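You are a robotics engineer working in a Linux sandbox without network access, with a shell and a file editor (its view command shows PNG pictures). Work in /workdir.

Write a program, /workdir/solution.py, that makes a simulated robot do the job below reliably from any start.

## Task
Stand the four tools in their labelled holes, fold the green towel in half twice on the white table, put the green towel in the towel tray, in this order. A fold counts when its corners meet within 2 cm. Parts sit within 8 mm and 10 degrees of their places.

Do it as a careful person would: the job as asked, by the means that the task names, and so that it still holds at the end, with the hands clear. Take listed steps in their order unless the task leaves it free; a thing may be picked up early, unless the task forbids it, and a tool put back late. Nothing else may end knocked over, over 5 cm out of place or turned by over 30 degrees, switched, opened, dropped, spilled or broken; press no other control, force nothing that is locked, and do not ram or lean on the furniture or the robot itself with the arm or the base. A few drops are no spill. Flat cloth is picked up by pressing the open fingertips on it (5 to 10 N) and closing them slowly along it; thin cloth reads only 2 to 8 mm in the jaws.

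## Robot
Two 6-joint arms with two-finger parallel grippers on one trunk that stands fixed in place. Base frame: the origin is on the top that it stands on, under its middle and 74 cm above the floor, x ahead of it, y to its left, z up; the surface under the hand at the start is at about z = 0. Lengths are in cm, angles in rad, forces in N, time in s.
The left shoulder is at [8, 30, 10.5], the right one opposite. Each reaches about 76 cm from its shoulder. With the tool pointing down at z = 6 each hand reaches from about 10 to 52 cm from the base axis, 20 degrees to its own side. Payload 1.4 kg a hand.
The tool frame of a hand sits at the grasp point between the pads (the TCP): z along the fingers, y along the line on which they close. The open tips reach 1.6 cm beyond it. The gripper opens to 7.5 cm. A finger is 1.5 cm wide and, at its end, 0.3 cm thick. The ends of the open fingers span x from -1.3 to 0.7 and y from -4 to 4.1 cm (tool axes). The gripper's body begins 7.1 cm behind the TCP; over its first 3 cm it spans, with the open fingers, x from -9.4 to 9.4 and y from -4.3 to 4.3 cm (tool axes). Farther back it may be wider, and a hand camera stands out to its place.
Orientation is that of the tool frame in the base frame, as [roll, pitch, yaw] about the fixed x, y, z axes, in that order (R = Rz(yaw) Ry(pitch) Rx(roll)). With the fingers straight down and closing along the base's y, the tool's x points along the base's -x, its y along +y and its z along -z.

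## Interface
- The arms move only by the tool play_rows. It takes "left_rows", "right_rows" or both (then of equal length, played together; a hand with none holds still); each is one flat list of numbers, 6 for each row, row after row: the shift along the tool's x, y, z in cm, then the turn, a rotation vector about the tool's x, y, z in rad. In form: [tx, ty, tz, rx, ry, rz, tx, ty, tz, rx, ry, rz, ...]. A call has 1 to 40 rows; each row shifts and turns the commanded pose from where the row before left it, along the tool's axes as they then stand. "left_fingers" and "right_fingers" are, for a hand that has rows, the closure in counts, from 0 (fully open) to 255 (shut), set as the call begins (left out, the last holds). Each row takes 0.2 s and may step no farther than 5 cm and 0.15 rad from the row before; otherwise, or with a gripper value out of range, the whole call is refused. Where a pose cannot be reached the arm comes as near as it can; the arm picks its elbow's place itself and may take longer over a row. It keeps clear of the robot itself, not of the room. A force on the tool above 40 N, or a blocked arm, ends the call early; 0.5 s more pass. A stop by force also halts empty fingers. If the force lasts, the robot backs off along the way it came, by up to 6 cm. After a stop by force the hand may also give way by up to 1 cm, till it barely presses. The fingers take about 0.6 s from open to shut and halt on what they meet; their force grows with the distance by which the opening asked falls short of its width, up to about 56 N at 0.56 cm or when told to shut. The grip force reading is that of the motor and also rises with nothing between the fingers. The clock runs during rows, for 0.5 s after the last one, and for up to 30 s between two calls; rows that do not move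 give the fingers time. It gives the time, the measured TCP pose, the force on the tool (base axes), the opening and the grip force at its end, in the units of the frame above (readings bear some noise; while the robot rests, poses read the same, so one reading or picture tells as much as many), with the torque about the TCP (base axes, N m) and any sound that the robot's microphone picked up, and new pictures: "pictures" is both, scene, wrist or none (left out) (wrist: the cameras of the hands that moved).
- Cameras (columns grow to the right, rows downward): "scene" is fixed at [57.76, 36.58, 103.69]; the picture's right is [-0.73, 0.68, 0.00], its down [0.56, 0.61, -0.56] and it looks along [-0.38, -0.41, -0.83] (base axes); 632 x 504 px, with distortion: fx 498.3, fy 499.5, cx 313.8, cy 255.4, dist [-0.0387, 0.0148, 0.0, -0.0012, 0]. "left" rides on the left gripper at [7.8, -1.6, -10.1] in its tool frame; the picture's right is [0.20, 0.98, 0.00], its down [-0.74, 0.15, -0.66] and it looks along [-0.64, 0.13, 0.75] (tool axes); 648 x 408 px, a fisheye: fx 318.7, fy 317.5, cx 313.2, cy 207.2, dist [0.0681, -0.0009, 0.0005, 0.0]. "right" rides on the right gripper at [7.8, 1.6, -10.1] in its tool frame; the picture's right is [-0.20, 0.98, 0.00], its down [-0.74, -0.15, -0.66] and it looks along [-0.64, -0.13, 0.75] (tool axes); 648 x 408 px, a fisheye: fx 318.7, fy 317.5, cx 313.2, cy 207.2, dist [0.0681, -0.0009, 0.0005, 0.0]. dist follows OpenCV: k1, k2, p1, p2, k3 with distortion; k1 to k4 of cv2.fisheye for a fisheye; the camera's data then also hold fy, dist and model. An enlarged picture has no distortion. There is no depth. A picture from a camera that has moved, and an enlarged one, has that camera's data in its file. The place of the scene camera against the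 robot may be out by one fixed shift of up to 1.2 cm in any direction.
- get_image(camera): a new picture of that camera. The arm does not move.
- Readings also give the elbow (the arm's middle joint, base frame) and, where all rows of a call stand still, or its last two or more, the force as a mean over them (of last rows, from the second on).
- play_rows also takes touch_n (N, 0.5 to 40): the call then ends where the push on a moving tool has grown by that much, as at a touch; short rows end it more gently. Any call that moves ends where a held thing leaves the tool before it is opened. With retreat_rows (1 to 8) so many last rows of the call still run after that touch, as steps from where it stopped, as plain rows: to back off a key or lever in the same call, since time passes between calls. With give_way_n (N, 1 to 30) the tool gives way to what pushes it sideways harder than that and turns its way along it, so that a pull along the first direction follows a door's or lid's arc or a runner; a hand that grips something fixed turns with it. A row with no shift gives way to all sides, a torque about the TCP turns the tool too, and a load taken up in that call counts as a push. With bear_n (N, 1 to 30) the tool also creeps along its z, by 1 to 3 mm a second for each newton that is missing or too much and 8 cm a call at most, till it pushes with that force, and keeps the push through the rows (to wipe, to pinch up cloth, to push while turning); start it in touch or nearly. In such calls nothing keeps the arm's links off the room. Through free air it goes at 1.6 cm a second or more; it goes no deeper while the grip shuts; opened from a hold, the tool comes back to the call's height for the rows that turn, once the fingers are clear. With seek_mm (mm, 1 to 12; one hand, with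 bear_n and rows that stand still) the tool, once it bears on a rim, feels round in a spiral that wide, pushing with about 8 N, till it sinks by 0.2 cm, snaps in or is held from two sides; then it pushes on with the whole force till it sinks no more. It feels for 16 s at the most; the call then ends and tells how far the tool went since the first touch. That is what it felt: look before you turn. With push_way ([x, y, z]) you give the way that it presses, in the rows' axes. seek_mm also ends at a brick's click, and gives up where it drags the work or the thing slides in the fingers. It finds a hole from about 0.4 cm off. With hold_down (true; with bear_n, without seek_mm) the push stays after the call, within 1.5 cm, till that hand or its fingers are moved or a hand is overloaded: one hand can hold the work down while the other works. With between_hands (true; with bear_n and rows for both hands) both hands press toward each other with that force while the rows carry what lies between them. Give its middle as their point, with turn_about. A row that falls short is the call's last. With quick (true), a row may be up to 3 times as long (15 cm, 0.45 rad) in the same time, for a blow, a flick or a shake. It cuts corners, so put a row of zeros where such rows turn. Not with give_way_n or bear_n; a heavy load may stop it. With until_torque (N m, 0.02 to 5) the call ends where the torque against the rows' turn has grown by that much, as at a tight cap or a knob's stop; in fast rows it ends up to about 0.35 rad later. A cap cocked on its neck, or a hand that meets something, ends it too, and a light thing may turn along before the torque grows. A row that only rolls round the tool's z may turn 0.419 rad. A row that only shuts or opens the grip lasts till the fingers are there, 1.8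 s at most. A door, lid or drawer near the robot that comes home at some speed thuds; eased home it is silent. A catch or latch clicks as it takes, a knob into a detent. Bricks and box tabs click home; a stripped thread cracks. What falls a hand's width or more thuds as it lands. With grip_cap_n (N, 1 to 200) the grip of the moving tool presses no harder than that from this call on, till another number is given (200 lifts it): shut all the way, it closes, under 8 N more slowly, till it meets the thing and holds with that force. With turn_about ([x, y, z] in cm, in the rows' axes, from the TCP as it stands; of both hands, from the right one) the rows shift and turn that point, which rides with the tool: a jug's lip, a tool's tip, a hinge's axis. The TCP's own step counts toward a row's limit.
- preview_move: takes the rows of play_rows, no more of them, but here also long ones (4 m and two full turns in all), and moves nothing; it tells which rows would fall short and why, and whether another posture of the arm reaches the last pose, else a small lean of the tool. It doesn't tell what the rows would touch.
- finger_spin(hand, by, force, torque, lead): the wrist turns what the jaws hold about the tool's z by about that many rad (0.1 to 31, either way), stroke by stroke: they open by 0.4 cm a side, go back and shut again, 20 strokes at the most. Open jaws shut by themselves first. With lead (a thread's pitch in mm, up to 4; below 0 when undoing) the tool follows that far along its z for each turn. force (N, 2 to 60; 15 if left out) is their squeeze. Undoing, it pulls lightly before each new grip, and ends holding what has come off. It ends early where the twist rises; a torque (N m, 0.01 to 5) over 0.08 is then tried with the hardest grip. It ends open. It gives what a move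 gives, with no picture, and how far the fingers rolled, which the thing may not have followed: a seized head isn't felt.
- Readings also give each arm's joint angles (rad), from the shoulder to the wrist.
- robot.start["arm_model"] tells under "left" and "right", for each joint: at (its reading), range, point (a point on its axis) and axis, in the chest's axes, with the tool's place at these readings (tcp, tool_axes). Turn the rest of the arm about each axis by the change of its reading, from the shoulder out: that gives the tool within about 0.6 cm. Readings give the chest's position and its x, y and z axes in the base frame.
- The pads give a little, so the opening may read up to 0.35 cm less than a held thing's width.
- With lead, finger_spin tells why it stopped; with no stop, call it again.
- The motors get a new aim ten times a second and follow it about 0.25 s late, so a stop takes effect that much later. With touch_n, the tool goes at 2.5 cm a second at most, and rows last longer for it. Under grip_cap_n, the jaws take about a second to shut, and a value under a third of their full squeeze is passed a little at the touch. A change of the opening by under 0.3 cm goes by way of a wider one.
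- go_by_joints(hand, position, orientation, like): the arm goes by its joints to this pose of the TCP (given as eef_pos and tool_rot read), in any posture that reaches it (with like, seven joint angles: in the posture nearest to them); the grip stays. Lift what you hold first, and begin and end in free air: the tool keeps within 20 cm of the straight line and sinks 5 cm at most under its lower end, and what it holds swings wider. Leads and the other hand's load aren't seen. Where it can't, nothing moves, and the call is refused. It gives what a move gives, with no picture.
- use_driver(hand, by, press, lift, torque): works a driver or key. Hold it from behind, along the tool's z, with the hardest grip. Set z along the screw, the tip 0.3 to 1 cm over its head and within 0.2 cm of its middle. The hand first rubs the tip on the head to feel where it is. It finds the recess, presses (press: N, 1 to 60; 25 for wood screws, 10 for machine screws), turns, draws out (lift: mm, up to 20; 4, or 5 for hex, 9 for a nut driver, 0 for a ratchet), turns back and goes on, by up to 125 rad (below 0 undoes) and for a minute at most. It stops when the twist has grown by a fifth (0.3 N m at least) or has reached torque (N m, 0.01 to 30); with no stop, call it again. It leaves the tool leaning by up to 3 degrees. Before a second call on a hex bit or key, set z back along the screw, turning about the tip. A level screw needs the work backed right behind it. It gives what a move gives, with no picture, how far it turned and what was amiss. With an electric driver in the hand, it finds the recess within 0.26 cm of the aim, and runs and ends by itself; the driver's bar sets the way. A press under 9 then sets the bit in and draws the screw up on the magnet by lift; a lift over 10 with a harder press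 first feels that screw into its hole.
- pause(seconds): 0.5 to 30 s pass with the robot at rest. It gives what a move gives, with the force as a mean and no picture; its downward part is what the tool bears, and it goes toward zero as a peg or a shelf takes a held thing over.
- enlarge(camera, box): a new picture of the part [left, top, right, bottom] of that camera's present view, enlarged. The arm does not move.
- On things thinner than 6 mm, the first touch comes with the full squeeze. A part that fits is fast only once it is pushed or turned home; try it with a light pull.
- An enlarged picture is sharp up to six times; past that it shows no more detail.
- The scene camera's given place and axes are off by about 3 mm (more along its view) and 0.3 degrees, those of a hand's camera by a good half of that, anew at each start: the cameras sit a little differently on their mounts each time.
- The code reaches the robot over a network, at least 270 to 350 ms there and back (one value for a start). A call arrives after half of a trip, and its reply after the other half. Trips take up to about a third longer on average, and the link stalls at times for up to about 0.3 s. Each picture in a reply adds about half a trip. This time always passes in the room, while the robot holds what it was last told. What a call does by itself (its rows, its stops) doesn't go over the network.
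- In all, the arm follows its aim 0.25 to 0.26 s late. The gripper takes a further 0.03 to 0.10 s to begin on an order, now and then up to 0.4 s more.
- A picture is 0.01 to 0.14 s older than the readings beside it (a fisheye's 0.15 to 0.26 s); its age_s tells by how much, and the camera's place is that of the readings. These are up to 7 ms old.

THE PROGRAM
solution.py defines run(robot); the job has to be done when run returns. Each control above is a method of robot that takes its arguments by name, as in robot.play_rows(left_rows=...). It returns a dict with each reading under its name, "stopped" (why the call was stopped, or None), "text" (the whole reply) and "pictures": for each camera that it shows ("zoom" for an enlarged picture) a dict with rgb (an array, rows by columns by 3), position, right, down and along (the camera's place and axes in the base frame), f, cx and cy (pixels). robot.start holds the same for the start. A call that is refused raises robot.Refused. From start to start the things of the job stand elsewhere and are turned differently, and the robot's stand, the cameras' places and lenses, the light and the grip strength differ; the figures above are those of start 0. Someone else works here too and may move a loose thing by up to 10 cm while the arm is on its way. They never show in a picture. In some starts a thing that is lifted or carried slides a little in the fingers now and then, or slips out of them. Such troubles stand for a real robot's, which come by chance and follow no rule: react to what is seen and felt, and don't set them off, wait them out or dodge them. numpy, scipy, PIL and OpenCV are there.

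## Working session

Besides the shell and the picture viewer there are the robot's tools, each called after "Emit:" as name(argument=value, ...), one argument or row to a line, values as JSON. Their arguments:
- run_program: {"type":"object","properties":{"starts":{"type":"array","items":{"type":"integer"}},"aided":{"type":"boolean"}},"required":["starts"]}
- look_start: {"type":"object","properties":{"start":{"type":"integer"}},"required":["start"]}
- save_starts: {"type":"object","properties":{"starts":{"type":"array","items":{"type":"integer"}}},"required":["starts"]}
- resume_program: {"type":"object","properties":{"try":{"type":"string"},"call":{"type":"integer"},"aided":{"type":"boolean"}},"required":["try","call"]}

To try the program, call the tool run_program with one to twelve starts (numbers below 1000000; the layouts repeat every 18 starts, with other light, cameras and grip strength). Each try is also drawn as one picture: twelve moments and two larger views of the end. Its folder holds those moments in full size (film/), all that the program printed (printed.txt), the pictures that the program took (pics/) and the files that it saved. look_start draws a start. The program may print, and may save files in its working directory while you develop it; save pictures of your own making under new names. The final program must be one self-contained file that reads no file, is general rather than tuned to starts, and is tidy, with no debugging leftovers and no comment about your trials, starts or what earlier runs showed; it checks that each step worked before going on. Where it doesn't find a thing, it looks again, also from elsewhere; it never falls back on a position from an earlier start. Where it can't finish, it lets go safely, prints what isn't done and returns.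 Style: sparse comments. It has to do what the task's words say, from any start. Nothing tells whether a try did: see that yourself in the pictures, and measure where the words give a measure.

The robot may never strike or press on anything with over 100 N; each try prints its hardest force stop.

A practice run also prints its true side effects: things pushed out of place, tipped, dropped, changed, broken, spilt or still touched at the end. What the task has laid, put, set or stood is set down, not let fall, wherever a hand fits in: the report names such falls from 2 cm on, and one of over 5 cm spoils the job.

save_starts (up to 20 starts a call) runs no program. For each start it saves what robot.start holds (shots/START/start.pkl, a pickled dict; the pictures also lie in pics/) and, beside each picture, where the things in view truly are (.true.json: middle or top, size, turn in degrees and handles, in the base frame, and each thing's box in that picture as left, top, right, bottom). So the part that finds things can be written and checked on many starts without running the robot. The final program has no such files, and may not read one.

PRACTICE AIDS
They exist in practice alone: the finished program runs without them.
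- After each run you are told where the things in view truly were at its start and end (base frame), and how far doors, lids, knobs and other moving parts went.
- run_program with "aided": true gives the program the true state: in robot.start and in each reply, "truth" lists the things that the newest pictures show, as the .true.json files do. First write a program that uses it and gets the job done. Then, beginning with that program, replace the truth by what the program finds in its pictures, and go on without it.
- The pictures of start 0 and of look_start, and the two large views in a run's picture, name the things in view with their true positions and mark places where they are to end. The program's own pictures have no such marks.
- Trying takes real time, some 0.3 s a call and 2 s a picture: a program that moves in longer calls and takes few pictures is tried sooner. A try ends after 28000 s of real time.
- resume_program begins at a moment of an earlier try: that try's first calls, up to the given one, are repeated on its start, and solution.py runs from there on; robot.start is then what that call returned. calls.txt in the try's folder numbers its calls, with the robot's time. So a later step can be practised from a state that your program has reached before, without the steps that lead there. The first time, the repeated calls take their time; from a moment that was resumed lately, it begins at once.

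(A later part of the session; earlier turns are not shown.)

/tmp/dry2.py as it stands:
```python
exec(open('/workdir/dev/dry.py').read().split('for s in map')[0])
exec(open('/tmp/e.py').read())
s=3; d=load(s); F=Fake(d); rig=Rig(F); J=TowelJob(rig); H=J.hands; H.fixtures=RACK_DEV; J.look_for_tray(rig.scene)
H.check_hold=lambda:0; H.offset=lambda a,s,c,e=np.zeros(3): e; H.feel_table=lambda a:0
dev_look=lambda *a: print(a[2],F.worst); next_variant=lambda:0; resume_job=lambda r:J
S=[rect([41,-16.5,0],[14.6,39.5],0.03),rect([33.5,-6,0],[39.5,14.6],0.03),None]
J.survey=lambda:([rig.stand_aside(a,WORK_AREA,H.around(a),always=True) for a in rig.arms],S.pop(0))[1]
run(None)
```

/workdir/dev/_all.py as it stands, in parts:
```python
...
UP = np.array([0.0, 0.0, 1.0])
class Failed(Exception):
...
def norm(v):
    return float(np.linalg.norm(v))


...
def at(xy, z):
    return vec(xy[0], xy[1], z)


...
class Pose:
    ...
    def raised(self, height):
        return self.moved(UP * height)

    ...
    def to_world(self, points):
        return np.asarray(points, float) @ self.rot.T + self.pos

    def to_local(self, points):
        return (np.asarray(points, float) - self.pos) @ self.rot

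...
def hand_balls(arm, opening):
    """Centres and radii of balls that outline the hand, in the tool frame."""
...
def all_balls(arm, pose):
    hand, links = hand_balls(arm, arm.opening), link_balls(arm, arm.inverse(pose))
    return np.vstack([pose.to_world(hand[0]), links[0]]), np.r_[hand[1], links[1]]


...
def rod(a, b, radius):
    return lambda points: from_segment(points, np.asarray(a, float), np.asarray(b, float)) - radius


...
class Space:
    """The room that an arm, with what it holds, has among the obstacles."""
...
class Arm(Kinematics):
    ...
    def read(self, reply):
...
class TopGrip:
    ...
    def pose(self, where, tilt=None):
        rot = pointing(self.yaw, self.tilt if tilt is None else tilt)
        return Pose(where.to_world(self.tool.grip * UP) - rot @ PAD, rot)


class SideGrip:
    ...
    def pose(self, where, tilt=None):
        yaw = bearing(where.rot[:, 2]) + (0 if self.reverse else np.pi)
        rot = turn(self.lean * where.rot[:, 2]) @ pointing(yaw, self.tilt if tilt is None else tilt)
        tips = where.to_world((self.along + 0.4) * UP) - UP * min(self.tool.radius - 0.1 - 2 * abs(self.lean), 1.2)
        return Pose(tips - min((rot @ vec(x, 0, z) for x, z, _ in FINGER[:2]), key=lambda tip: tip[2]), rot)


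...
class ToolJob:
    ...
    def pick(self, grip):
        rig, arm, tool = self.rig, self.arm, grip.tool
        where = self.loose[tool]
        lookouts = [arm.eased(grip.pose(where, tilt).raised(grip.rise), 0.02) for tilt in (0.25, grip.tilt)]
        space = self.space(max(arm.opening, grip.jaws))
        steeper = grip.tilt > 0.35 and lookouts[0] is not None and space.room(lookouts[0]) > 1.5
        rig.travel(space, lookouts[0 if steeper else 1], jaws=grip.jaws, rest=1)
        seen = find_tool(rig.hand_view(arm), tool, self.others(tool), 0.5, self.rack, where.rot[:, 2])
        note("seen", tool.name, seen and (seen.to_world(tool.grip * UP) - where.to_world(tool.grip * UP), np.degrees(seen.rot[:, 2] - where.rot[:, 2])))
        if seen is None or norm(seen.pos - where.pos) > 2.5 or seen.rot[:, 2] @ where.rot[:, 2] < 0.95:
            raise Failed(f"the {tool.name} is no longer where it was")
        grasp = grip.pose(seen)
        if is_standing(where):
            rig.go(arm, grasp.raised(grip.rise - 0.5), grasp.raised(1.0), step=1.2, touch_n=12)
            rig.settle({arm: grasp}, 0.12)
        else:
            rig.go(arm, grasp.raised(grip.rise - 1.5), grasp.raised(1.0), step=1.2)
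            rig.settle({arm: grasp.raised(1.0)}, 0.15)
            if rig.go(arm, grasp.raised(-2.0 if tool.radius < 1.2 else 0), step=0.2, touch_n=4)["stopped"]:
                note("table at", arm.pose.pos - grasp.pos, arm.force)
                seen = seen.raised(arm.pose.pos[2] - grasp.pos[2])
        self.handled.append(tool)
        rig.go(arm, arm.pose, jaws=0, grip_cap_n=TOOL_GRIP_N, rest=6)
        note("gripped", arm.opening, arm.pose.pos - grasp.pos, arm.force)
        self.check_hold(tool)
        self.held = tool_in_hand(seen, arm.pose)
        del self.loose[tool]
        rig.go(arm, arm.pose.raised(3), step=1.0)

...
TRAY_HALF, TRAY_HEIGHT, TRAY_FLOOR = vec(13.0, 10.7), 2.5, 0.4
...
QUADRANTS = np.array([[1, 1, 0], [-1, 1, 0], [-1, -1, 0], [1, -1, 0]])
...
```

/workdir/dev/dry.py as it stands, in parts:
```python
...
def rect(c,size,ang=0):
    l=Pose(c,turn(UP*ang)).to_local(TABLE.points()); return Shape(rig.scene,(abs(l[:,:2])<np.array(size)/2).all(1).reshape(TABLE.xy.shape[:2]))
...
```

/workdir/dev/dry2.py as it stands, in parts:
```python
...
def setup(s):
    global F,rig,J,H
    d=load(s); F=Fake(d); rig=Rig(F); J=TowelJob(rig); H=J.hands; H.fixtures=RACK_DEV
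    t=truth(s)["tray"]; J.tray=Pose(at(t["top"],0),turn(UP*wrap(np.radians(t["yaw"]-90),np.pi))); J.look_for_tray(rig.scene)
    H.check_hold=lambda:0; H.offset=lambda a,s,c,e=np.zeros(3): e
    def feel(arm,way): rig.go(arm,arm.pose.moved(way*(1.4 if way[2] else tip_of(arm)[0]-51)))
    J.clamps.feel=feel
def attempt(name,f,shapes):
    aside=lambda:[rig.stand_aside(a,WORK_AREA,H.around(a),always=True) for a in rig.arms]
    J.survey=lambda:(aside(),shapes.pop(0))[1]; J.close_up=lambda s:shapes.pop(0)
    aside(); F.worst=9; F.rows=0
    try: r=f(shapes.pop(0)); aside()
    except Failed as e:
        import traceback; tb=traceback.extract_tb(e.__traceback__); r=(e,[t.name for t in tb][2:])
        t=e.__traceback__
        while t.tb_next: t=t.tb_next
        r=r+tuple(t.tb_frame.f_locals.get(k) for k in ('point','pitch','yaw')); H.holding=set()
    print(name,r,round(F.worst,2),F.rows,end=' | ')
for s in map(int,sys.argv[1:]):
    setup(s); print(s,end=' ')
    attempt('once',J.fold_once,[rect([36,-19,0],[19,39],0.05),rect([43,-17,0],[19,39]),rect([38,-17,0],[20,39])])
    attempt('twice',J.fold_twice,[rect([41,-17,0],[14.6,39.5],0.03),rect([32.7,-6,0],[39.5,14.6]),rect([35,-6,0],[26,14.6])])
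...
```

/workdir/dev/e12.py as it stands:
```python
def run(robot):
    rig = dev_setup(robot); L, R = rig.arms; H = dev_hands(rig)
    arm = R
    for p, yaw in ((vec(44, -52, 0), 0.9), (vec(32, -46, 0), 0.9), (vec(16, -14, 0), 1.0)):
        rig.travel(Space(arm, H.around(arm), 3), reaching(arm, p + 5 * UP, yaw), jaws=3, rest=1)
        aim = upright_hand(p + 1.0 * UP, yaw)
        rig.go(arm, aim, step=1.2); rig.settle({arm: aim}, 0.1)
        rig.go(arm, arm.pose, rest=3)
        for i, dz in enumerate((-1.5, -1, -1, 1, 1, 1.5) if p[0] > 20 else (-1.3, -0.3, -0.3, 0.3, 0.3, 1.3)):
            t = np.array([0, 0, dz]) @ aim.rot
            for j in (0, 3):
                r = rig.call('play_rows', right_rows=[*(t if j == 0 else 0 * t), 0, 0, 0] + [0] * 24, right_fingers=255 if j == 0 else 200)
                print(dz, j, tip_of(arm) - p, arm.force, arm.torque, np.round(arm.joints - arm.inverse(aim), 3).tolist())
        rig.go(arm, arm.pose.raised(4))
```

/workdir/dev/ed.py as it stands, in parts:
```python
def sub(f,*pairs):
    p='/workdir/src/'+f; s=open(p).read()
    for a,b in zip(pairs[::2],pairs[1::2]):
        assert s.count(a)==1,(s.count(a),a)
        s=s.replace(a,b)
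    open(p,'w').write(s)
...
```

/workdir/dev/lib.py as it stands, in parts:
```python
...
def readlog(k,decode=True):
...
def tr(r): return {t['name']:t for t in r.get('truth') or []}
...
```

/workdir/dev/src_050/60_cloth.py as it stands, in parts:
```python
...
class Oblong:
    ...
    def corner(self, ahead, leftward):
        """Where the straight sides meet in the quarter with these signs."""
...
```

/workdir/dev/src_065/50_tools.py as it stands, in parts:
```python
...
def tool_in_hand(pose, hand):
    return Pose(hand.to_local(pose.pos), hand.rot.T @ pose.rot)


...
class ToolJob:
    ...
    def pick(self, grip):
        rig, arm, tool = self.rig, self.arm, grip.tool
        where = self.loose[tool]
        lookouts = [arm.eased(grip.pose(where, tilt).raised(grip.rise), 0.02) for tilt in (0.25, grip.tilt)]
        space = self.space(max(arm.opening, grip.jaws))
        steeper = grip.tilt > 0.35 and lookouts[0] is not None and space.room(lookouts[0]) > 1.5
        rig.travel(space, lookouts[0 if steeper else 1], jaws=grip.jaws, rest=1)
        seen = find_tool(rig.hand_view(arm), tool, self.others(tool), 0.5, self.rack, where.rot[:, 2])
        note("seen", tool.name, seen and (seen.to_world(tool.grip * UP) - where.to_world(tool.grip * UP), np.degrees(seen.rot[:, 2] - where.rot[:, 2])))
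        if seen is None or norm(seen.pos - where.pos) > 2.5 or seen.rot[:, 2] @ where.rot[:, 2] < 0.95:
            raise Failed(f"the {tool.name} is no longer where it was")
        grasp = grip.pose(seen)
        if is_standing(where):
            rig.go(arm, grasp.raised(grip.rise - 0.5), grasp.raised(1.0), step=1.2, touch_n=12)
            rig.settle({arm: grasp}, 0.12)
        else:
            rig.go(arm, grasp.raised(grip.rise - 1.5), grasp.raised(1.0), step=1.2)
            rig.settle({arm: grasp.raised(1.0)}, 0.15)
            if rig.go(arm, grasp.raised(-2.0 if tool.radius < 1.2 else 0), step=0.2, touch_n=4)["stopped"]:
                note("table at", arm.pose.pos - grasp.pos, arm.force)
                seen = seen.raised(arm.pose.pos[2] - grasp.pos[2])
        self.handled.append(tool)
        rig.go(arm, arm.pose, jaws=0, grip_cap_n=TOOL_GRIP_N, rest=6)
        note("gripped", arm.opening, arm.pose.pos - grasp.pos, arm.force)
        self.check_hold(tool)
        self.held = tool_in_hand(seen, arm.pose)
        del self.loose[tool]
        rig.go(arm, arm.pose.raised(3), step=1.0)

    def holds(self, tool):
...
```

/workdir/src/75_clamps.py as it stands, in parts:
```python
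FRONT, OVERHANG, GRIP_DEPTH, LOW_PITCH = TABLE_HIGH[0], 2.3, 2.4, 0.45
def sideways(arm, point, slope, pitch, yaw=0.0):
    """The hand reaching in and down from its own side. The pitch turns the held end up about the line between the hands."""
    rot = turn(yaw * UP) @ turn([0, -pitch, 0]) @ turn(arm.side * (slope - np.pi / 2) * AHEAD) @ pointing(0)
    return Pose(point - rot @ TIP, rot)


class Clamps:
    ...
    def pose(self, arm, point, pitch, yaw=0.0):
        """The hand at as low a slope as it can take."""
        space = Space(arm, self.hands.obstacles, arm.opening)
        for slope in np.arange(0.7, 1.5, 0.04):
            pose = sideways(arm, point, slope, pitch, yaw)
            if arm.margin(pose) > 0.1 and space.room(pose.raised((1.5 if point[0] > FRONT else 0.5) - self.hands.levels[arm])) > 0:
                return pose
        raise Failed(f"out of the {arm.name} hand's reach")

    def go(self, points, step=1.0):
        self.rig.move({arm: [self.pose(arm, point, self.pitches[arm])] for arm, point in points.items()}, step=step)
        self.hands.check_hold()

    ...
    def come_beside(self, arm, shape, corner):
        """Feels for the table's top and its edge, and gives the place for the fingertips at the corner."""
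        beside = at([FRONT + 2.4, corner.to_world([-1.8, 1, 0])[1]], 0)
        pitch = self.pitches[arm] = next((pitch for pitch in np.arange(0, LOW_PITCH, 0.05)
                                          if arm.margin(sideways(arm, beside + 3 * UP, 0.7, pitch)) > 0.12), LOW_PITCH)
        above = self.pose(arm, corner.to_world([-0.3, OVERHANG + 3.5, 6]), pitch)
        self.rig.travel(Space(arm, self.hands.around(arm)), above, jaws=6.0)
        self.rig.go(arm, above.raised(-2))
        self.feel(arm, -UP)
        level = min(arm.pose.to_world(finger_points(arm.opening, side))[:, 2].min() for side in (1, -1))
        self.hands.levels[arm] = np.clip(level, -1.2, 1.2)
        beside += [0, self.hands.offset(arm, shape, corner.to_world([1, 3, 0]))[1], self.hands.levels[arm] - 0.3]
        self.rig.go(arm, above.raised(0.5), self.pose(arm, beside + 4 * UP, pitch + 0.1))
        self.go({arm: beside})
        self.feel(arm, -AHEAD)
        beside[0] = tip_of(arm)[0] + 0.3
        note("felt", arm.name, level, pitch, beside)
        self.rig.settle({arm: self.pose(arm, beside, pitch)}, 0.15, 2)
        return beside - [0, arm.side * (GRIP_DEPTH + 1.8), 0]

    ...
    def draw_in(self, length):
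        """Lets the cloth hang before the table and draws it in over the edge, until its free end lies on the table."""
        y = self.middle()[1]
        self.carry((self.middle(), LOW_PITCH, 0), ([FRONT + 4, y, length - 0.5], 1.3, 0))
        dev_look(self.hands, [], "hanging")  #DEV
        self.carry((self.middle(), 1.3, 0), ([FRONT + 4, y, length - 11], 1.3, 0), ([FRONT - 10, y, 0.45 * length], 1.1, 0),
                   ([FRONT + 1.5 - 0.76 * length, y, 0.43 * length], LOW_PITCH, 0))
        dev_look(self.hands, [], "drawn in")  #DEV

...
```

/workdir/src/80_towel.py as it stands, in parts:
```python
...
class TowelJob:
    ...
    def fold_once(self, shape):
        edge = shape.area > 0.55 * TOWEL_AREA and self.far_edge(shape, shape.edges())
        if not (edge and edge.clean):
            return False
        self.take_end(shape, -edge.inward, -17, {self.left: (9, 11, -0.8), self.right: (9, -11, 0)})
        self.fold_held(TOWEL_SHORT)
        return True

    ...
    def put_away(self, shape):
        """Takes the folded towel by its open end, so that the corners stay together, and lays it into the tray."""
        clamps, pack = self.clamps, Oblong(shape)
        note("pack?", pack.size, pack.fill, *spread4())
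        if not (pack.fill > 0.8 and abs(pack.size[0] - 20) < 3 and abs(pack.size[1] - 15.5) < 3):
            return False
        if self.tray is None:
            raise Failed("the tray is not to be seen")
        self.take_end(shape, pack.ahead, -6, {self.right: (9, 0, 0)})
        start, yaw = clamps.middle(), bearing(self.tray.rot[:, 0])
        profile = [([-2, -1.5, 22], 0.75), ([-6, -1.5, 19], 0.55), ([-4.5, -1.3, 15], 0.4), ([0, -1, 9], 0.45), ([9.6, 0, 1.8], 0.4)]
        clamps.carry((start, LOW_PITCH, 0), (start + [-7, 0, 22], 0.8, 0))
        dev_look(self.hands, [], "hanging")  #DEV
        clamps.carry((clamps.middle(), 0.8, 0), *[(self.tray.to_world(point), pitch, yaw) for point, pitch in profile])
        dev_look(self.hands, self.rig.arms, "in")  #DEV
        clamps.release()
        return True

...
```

```bash
cd /workdir && sed -n 23,27p runs/063_start53/notes.txt | cut -c1-300; python3 - <<'E'
exec(open('/workdir/dev/lib.py').read())
L=readlog((63,53),False); a=Arm('right',L[0][3])
for e in L[:62]:
    a.read(e[3]); t=tr(e[3]).get('plate cleaner bottle')
    if e[0]>=52: print(e[0],e[1],len(e[2].get('right_rows',[]))//6,a.pose.pos,a.opening,e[3].get('right_finger_force'),t and (t['centre'],t['tilt']))
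print(L[58][3]['text'][:400])
E
grep -h -l "held thing left" runs/*/notes.txt runs/*/printed.txt 2>/dev/null | xargs -I{} sh -c 'echo {} $(grep -m1 "held thing left" {} | cut -c1-60)'; grep -h "^\[.*\] gripped [0-9]" runs/06[0-3]*/notes.txt | wc -l
```

```text
[51 105s] seen plate cleaner (([ 1.03,  0.27, -0.05]), ([-2.34, -0.9 , -0.05]))
[56 117s] gripped 3.37 [-0.03 -0.01 -0.07] [0.45 0.17 0.52]
[57 118s] route 7 0 4 -0.298
   ! 58 stopped in row 19 (right hand): the held thing left the tool; the commanded pose is now the measured one ['stopped in row 19 (right hand): the held thing left the tool; the commanded pose is now the measured one']
Trying again: stopped in row 19 (right hand): the held thing left the tool
52 play_rows 8 [ 31.86 -25.43   8.04] 5.88 0.1 ([31.2, -25.8, 5.8], 0)
53 play_rows 1 [ 31.97 -25.41   6.79] 5.88 0.1 ([31.2, -25.8, 5.8], 0)
54 play_rows 1 [ 31.97 -25.54   6.73] 5.88 0.0 ([31.2, -25.8, 5.8], 0)
55 play_rows 1 [ 31.91 -25.55   6.8 ] 5.88 0.1 ([31.2, -25.8, 5.8], 0)
56 play_rows 7 [ 31.9  -25.51   6.79] 3.37 40.3 ([31.2, -25.8, 5.8], 0)
57 play_rows 3 [ 31.68 -25.58   9.43] 2.91 13.4 ([30.5, -25.9, 6.0], 10)
58 play_rows 19 [ 17.1  -53.85  13.39] 0.95 0.0 ([43.7, -34.6, 1.8], 90)
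59 play_rows 4 [ 17.21 -53.83  13.39] 2.63 0.1 ([61.3, -25.1, -72.2], 90)
60 play_rows 4 [ 17.14 -53.61  16.97] 2.63 0.1 ([61.3, -25.1, -72.2], 90)
61 enlarge 0 [ 17.14 -53.61  16.97] 2.63 None ([61.3, -25.1, -72.2], 90)
clock: 123.0
left_eef_pos: [5.67, 45.14, 18.01]
left_tool_rot: [-3.14, 0.327, -1.544]
left_ft_force: [-0.2, -0.2, -0.4]
left_torque: [0.04, 0.01, 0.0]
left_gripper_width: 7.51
left_finger_force: 0.1
left_joint angles: [-1.597, -0.552, 0.0, 1.99, 1.377, 1.569, 0.0]
left_elbow: [6.34, 18.19, 32.92]
right_eef_pos: [17.1, -53.85, 13.39]
right_tool_rot: [3.126, 0.264, 1.998]
right_ft_force: [0.8, -1.8,
runs/047_start18/notes.txt ! 54 stopped in row 15 (right hand): the held thing left
runs/047_start23/notes.txt ! 155 stopped in row 13 (right hand): the held thing left
runs/047_start30/notes.txt ! 118 stopped in row 3 (right hand): the held thing left
runs/049_start30/notes.txt ! 138 stopped in row 3 (right hand): the held thing left
runs/049_start35/notes.txt ! 187 stopped in row 3 (right hand): the held thing left
runs/050_start28/notes.txt ! 187 stopped in row 3 (right hand): the held thing left
runs/050_start29/notes.txt ! 146 stopped in row 3 (right hand): the held thing left
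runs/050_start32/notes.txt ! 161 stopped in row 4 (left hand): the held thing left t
runs/050_start35/notes.txt ! 231 stopped in row 37 (right hand): the held thing left
runs/057_start38/notes.txt ! 275 stopped in row 4 (right hand): the held thing left
runs/057_start39/notes.txt ! 208 stopped in row 4 (left hand): the held thing left t
runs/057_start41/notes.txt ! 164 stopped in row 3 (right hand): the held thing left
runs/057_start42/notes.txt ! 140 stopped in row 3 (right hand): the held thing left
runs/057_start43/notes.txt ! 301 stopped in row 4 (left hand): the held thing left t
runs/059_start39/notes.txt ! 92 stopped in row 5 (right hand): the held thing left t
runs/063_start49/notes.txt ! 154 stopped in row 3 (right hand): the held thing left
runs/063_start51/notes.txt ! 317 stopped in row 5 (left hand): the held thing left t
runs/063_start53/notes.txt ! 58 stopped in row 19 (right hand): the held thing left
runs/005_start7/printed.txt ! 49 stopped in row 12 (right hand): the held thing left
runs/022_start4/printed.txt ! 16 stopped in row 3 (left hand): the held thing left th
runs/023_start4/printed.txt ! 15 stopped in row 3 (right hand): the held thing left t
runs/036_start4/printed.txt ! 15 stopped in row 2 (right hand): the held thing left t
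runs/037_start4/printed.txt ! 10 stopped in row 1 (right hand): the held thing left t
runs/047_start18/printed.txt ! 54 stopped in row 15 (right hand): the held thing left
runs/047_start23/printed.txt ! 155 stopped in row 13 (right hand): the held thing left
runs/047_start30/printed.txt ! 118 stopped in row 3 (right hand): the held thing left
55
```

```bash
cd /workdir && cat > /tmp/slip.py <<'E'
exec(open('/workdir/dev/lib.py').read())
import re
for d in sorted(glob.glob('runs/*')):
    run,s=int(d[5:8]),int(d.split('start')[1])
    if run not in (5,6,47,48,49,50,57,63): continue
    try: L=readlog((run,s),False)
    except Exception: continue
    a=Arm('right',L[0][3]); g=None; rows=[]
    for e in L[:140]:
        a.read(e[3])
        if e[1]!='play_rows': continue
        if e[2].get('grip_cap_n')==45: g=a.opening; rows=[]; name=min(tr(e[3]).values(),key=lambda t:norm(np.subtract(t.get('centre',[99,99,99]),a.pose.pos)))['name'] if tr(e[3]) else None; f0=e[3].get('right_finger_force')
        elif 'right_fingers' in e[2] and g:
            if any(abs(r[1]-g)>0.12 or r[2]<f0*0.7 for r in rows): print(run,s,name,rows[:5])
            g=None
        if g and name:
            t=tr(e[3]).get(name); rows.append((e[0],a.opening,e[3].get('right_finger_force'),t and a.pose.to_local(t['centre']).round(1).tolist()))
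E
python3 /tmp/slip.py | cut -c1-330
```

```text
47 18 plate cleaner bottle [(52, 3.4, 44.4, [0.4, -0.0, 0.9]), (53, 3.4, 44.6, [0.4, -0.0, 0.9]), (54, 0.02, 43.1, [5.2, 8.6, 6.0])]
48 23 bed glue tube [(32, 2.54, 43.1, [-0.2, -0.0, 1.7]), (33, 2.64, 0.1, [-0.2, -0.1, 2.2]), (34, 2.47, 42.7, [-0.6, -1.6, 2.6]), (36, 2.47, 42.5, [-0.7, -1.6, 2.6]), (37, 2.47, 42.3, [-0.6, -1.7, 2.7])]
50 24 plate cleaner bottle [(53, 3.38, 50.0, [0.9, 0.6, 0.9]), (54, 3.52, 0.7, [1.6, 0.6, 3.2]), (55, 3.35, 50.1, [2.6, 1.3, 3.1]), (57, 3.35, 49.6, [2.6, 1.2, 3.0]), (58, 3.35, 50.3, [2.6, 1.2, 3.0])]
63 53 plate cleaner bottle [(56, 3.37, 40.3, [1.0, -0.2, 0.7]), (57, 2.91, 13.4, [2.2, -0.1, 2.9]), (58, 0.95, 0.0, [9.3, 32.0, 10.0])]
```

```bash
cd /workdir && python3 - <<'E'
exec(open('/workdir/dev/ed.py').read())
sub('50_tools.py','''        self.held = tool_in_hand(seen, arm.pose)
        del self.loose[tool]
        rig.go(arm, arm.pose.raised(3), step=1.0)
''','''        held, width = tool_in_hand(seen, arm.pose), arm.opening
        rig.go(arm, arm.pose.raised(3), step=1.0, rest=2)
        if arm.opening < width - 0.2:
            rig.go(arm, arm.pose.raised(-3), step=0.25, touch_n=4)
            raise Failed(f"the {tool.name} has slid in the fingers")
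        self.held = held
        del self.loose[tool]
''')
sub('75_clamps.py','space = Space(arm, self.hands.obstacles, arm.opening)','space = Space(arm, self.hands.fixtures, arm.opening)','length - 0.5], 1.3','length - 1.3], 1.3')
sub('80_towel.py','-edge.inward, -17,','-edge.inward, -18.5,')
sub('../dev/dry2.py','rect([43,-17,0],[19,39]),rect([38,-17,0],[20,39])','rect([42.8,-18.5,0],[19,39]),rect([37,-18.5,0],[20,39])',
'''    J.clamps.feel=feel
''','''    J.clamps.feel=feel
    rim=J.tray.to_world(QUADRANTS*at(TRAY_HALF,0)+2.3*UP); walls_=[rod(a,b,0.2) for a,b in zip(rim,np.roll(rim,1,0))]; play=F.play_rows
    def pr(**k):
        n=len(k.get('left_rows',k.get('right_rows')))
        for i in range(0,n,6):
            r=play(**{a:(b[i:i+6] if a.endswith('_rows') else b) for a,b in k.items()})
            for a in F.arms.values():
                if a.name+'_rows' in k and a.pose.pos[2]<14 and a.pose.pos[1]>-10:
                    c,rr=hand_balls(a,a.opening); F.rim=min(F.rim,min((w(a.pose.to_world(c))-rr).min() for w in walls_))
            (c1,r1),(c2,r2)=(all_balls(a,a.pose) for a in F.arms.values()); F.gap=min(F.gap,(cdist(c1,c2)-r1[:,None]-r2).min())
        return r
    F.play_rows=pr; F.rim=F.gap=99
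''','F.worst=9; F.rows=0','F.worst=9; F.rows=0; F.rim=F.gap=99',"F.rows,end","F.rows,'rim %.1f gap %.1f'%(F.rim,F.gap),end")
E
(python3 dev/dry2.py 4 9 10 12 1 & python3 dev/dry2.py 16 14 13 8 11 > /tmp/o2; wait; cat /tmp/o2)
```

```text
4 once True -0.02 461 rim 2.2 gap 6.7 | twice True 0.07 593 rim 2.5 gap 4.2 | put True 0.13 384 rim 0.5 gap 6.0 | 
9 once True -0.02 484 rim 0.6 gap 6.7 | twice True 0.07 629 rim 0.7 gap 4.2 | put True 0.11 412 rim 0.5 gap 6.0 | 
10 once True -0.02 483 rim 1.6 gap 6.7 | twice True 0.07 623 rim 1.8 gap 4.2 | put True 0.11 403 rim 0.5 gap 6.0 | 
12 once True -0.02 461 rim 1.2 gap 6.7 | twice True 0.07 593 rim 1.2 gap 4.2 | put True 0.13 390 rim 0.5 gap 6.0 | 
1 once True -0.02 461 rim 3.2 gap 6.7 | twice True 0.07 593 rim 3.2 gap 4.2 | put True 0.1 394 rim 0.5 gap 6.0 | 
16 once True -0.02 461 rim 0.7 gap 6.7 | twice True 0.07 593 rim 0.8 gap 4.2 | put True 0.11 388 rim 0.5 gap 6.0 | 
14 once True -0.02 461 rim 0.6 gap 6.7 | twice True 0.07 593 rim 0.6 gap 4.2 | put True 0.13 389 rim 0.5 gap 6.0 | 
13 once True -0.01 454 rim 3.9 gap 6.5 | twice True 0.07 593 rim 3.9 gap 4.2 | put True 0.1 398 rim 0.5 gap 6.0 | 
8 once True -0.02 454 rim 1.5 gap 6.5 | twice True 0.07 593 rim 1.3 gap 4.2 | put True 0.13 394 rim 0.5 gap 6.0 | 
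11 once True -0.01 454 rim 3.5 gap 6.5 | twice True 0.07 593 rim 3.4 gap 4.2 | put True 0.12 393 rim 0.5 gap 6.0 | 
```

```bash
cd /workdir && python3 - <<'E'
exec(open('/workdir/dev/ed.py').read())
sub('75_clamps.py','above = self.pose(arm, corner.to_world([-0.3, OVERHANG + 3.5, 6]), pitch)','above = sideways(arm, corner.to_world([0, OVERHANG + 3, 5.8]), 0.85, pitch)')
sub('80_towel.py','([9.6, 0, 1.8], 0.4)','([9.4, 0, 2.0], 0.5)')
E
echo "MAX_HUNTS = 3; MAX_REAL = 1800; VERBOSE = True" > dev/e26.py; python3 dev/dry2.py 9 14; python3 build.py dev dev/e26.py
```

```text
9 once True -0.02 484 rim 1.2 gap 6.7 | twice True 0.06 628 rim 1.6 gap 4.2 | put True 0.1 412 rim 0.8 gap 6.0 | 
14 once True -0.02 463 rim 0.6 gap 6.7 | twice True 0.06 593 rim 0.6 gap 4.2 | put True 0.12 390 rim 0.6 gap 6.0 | 
```

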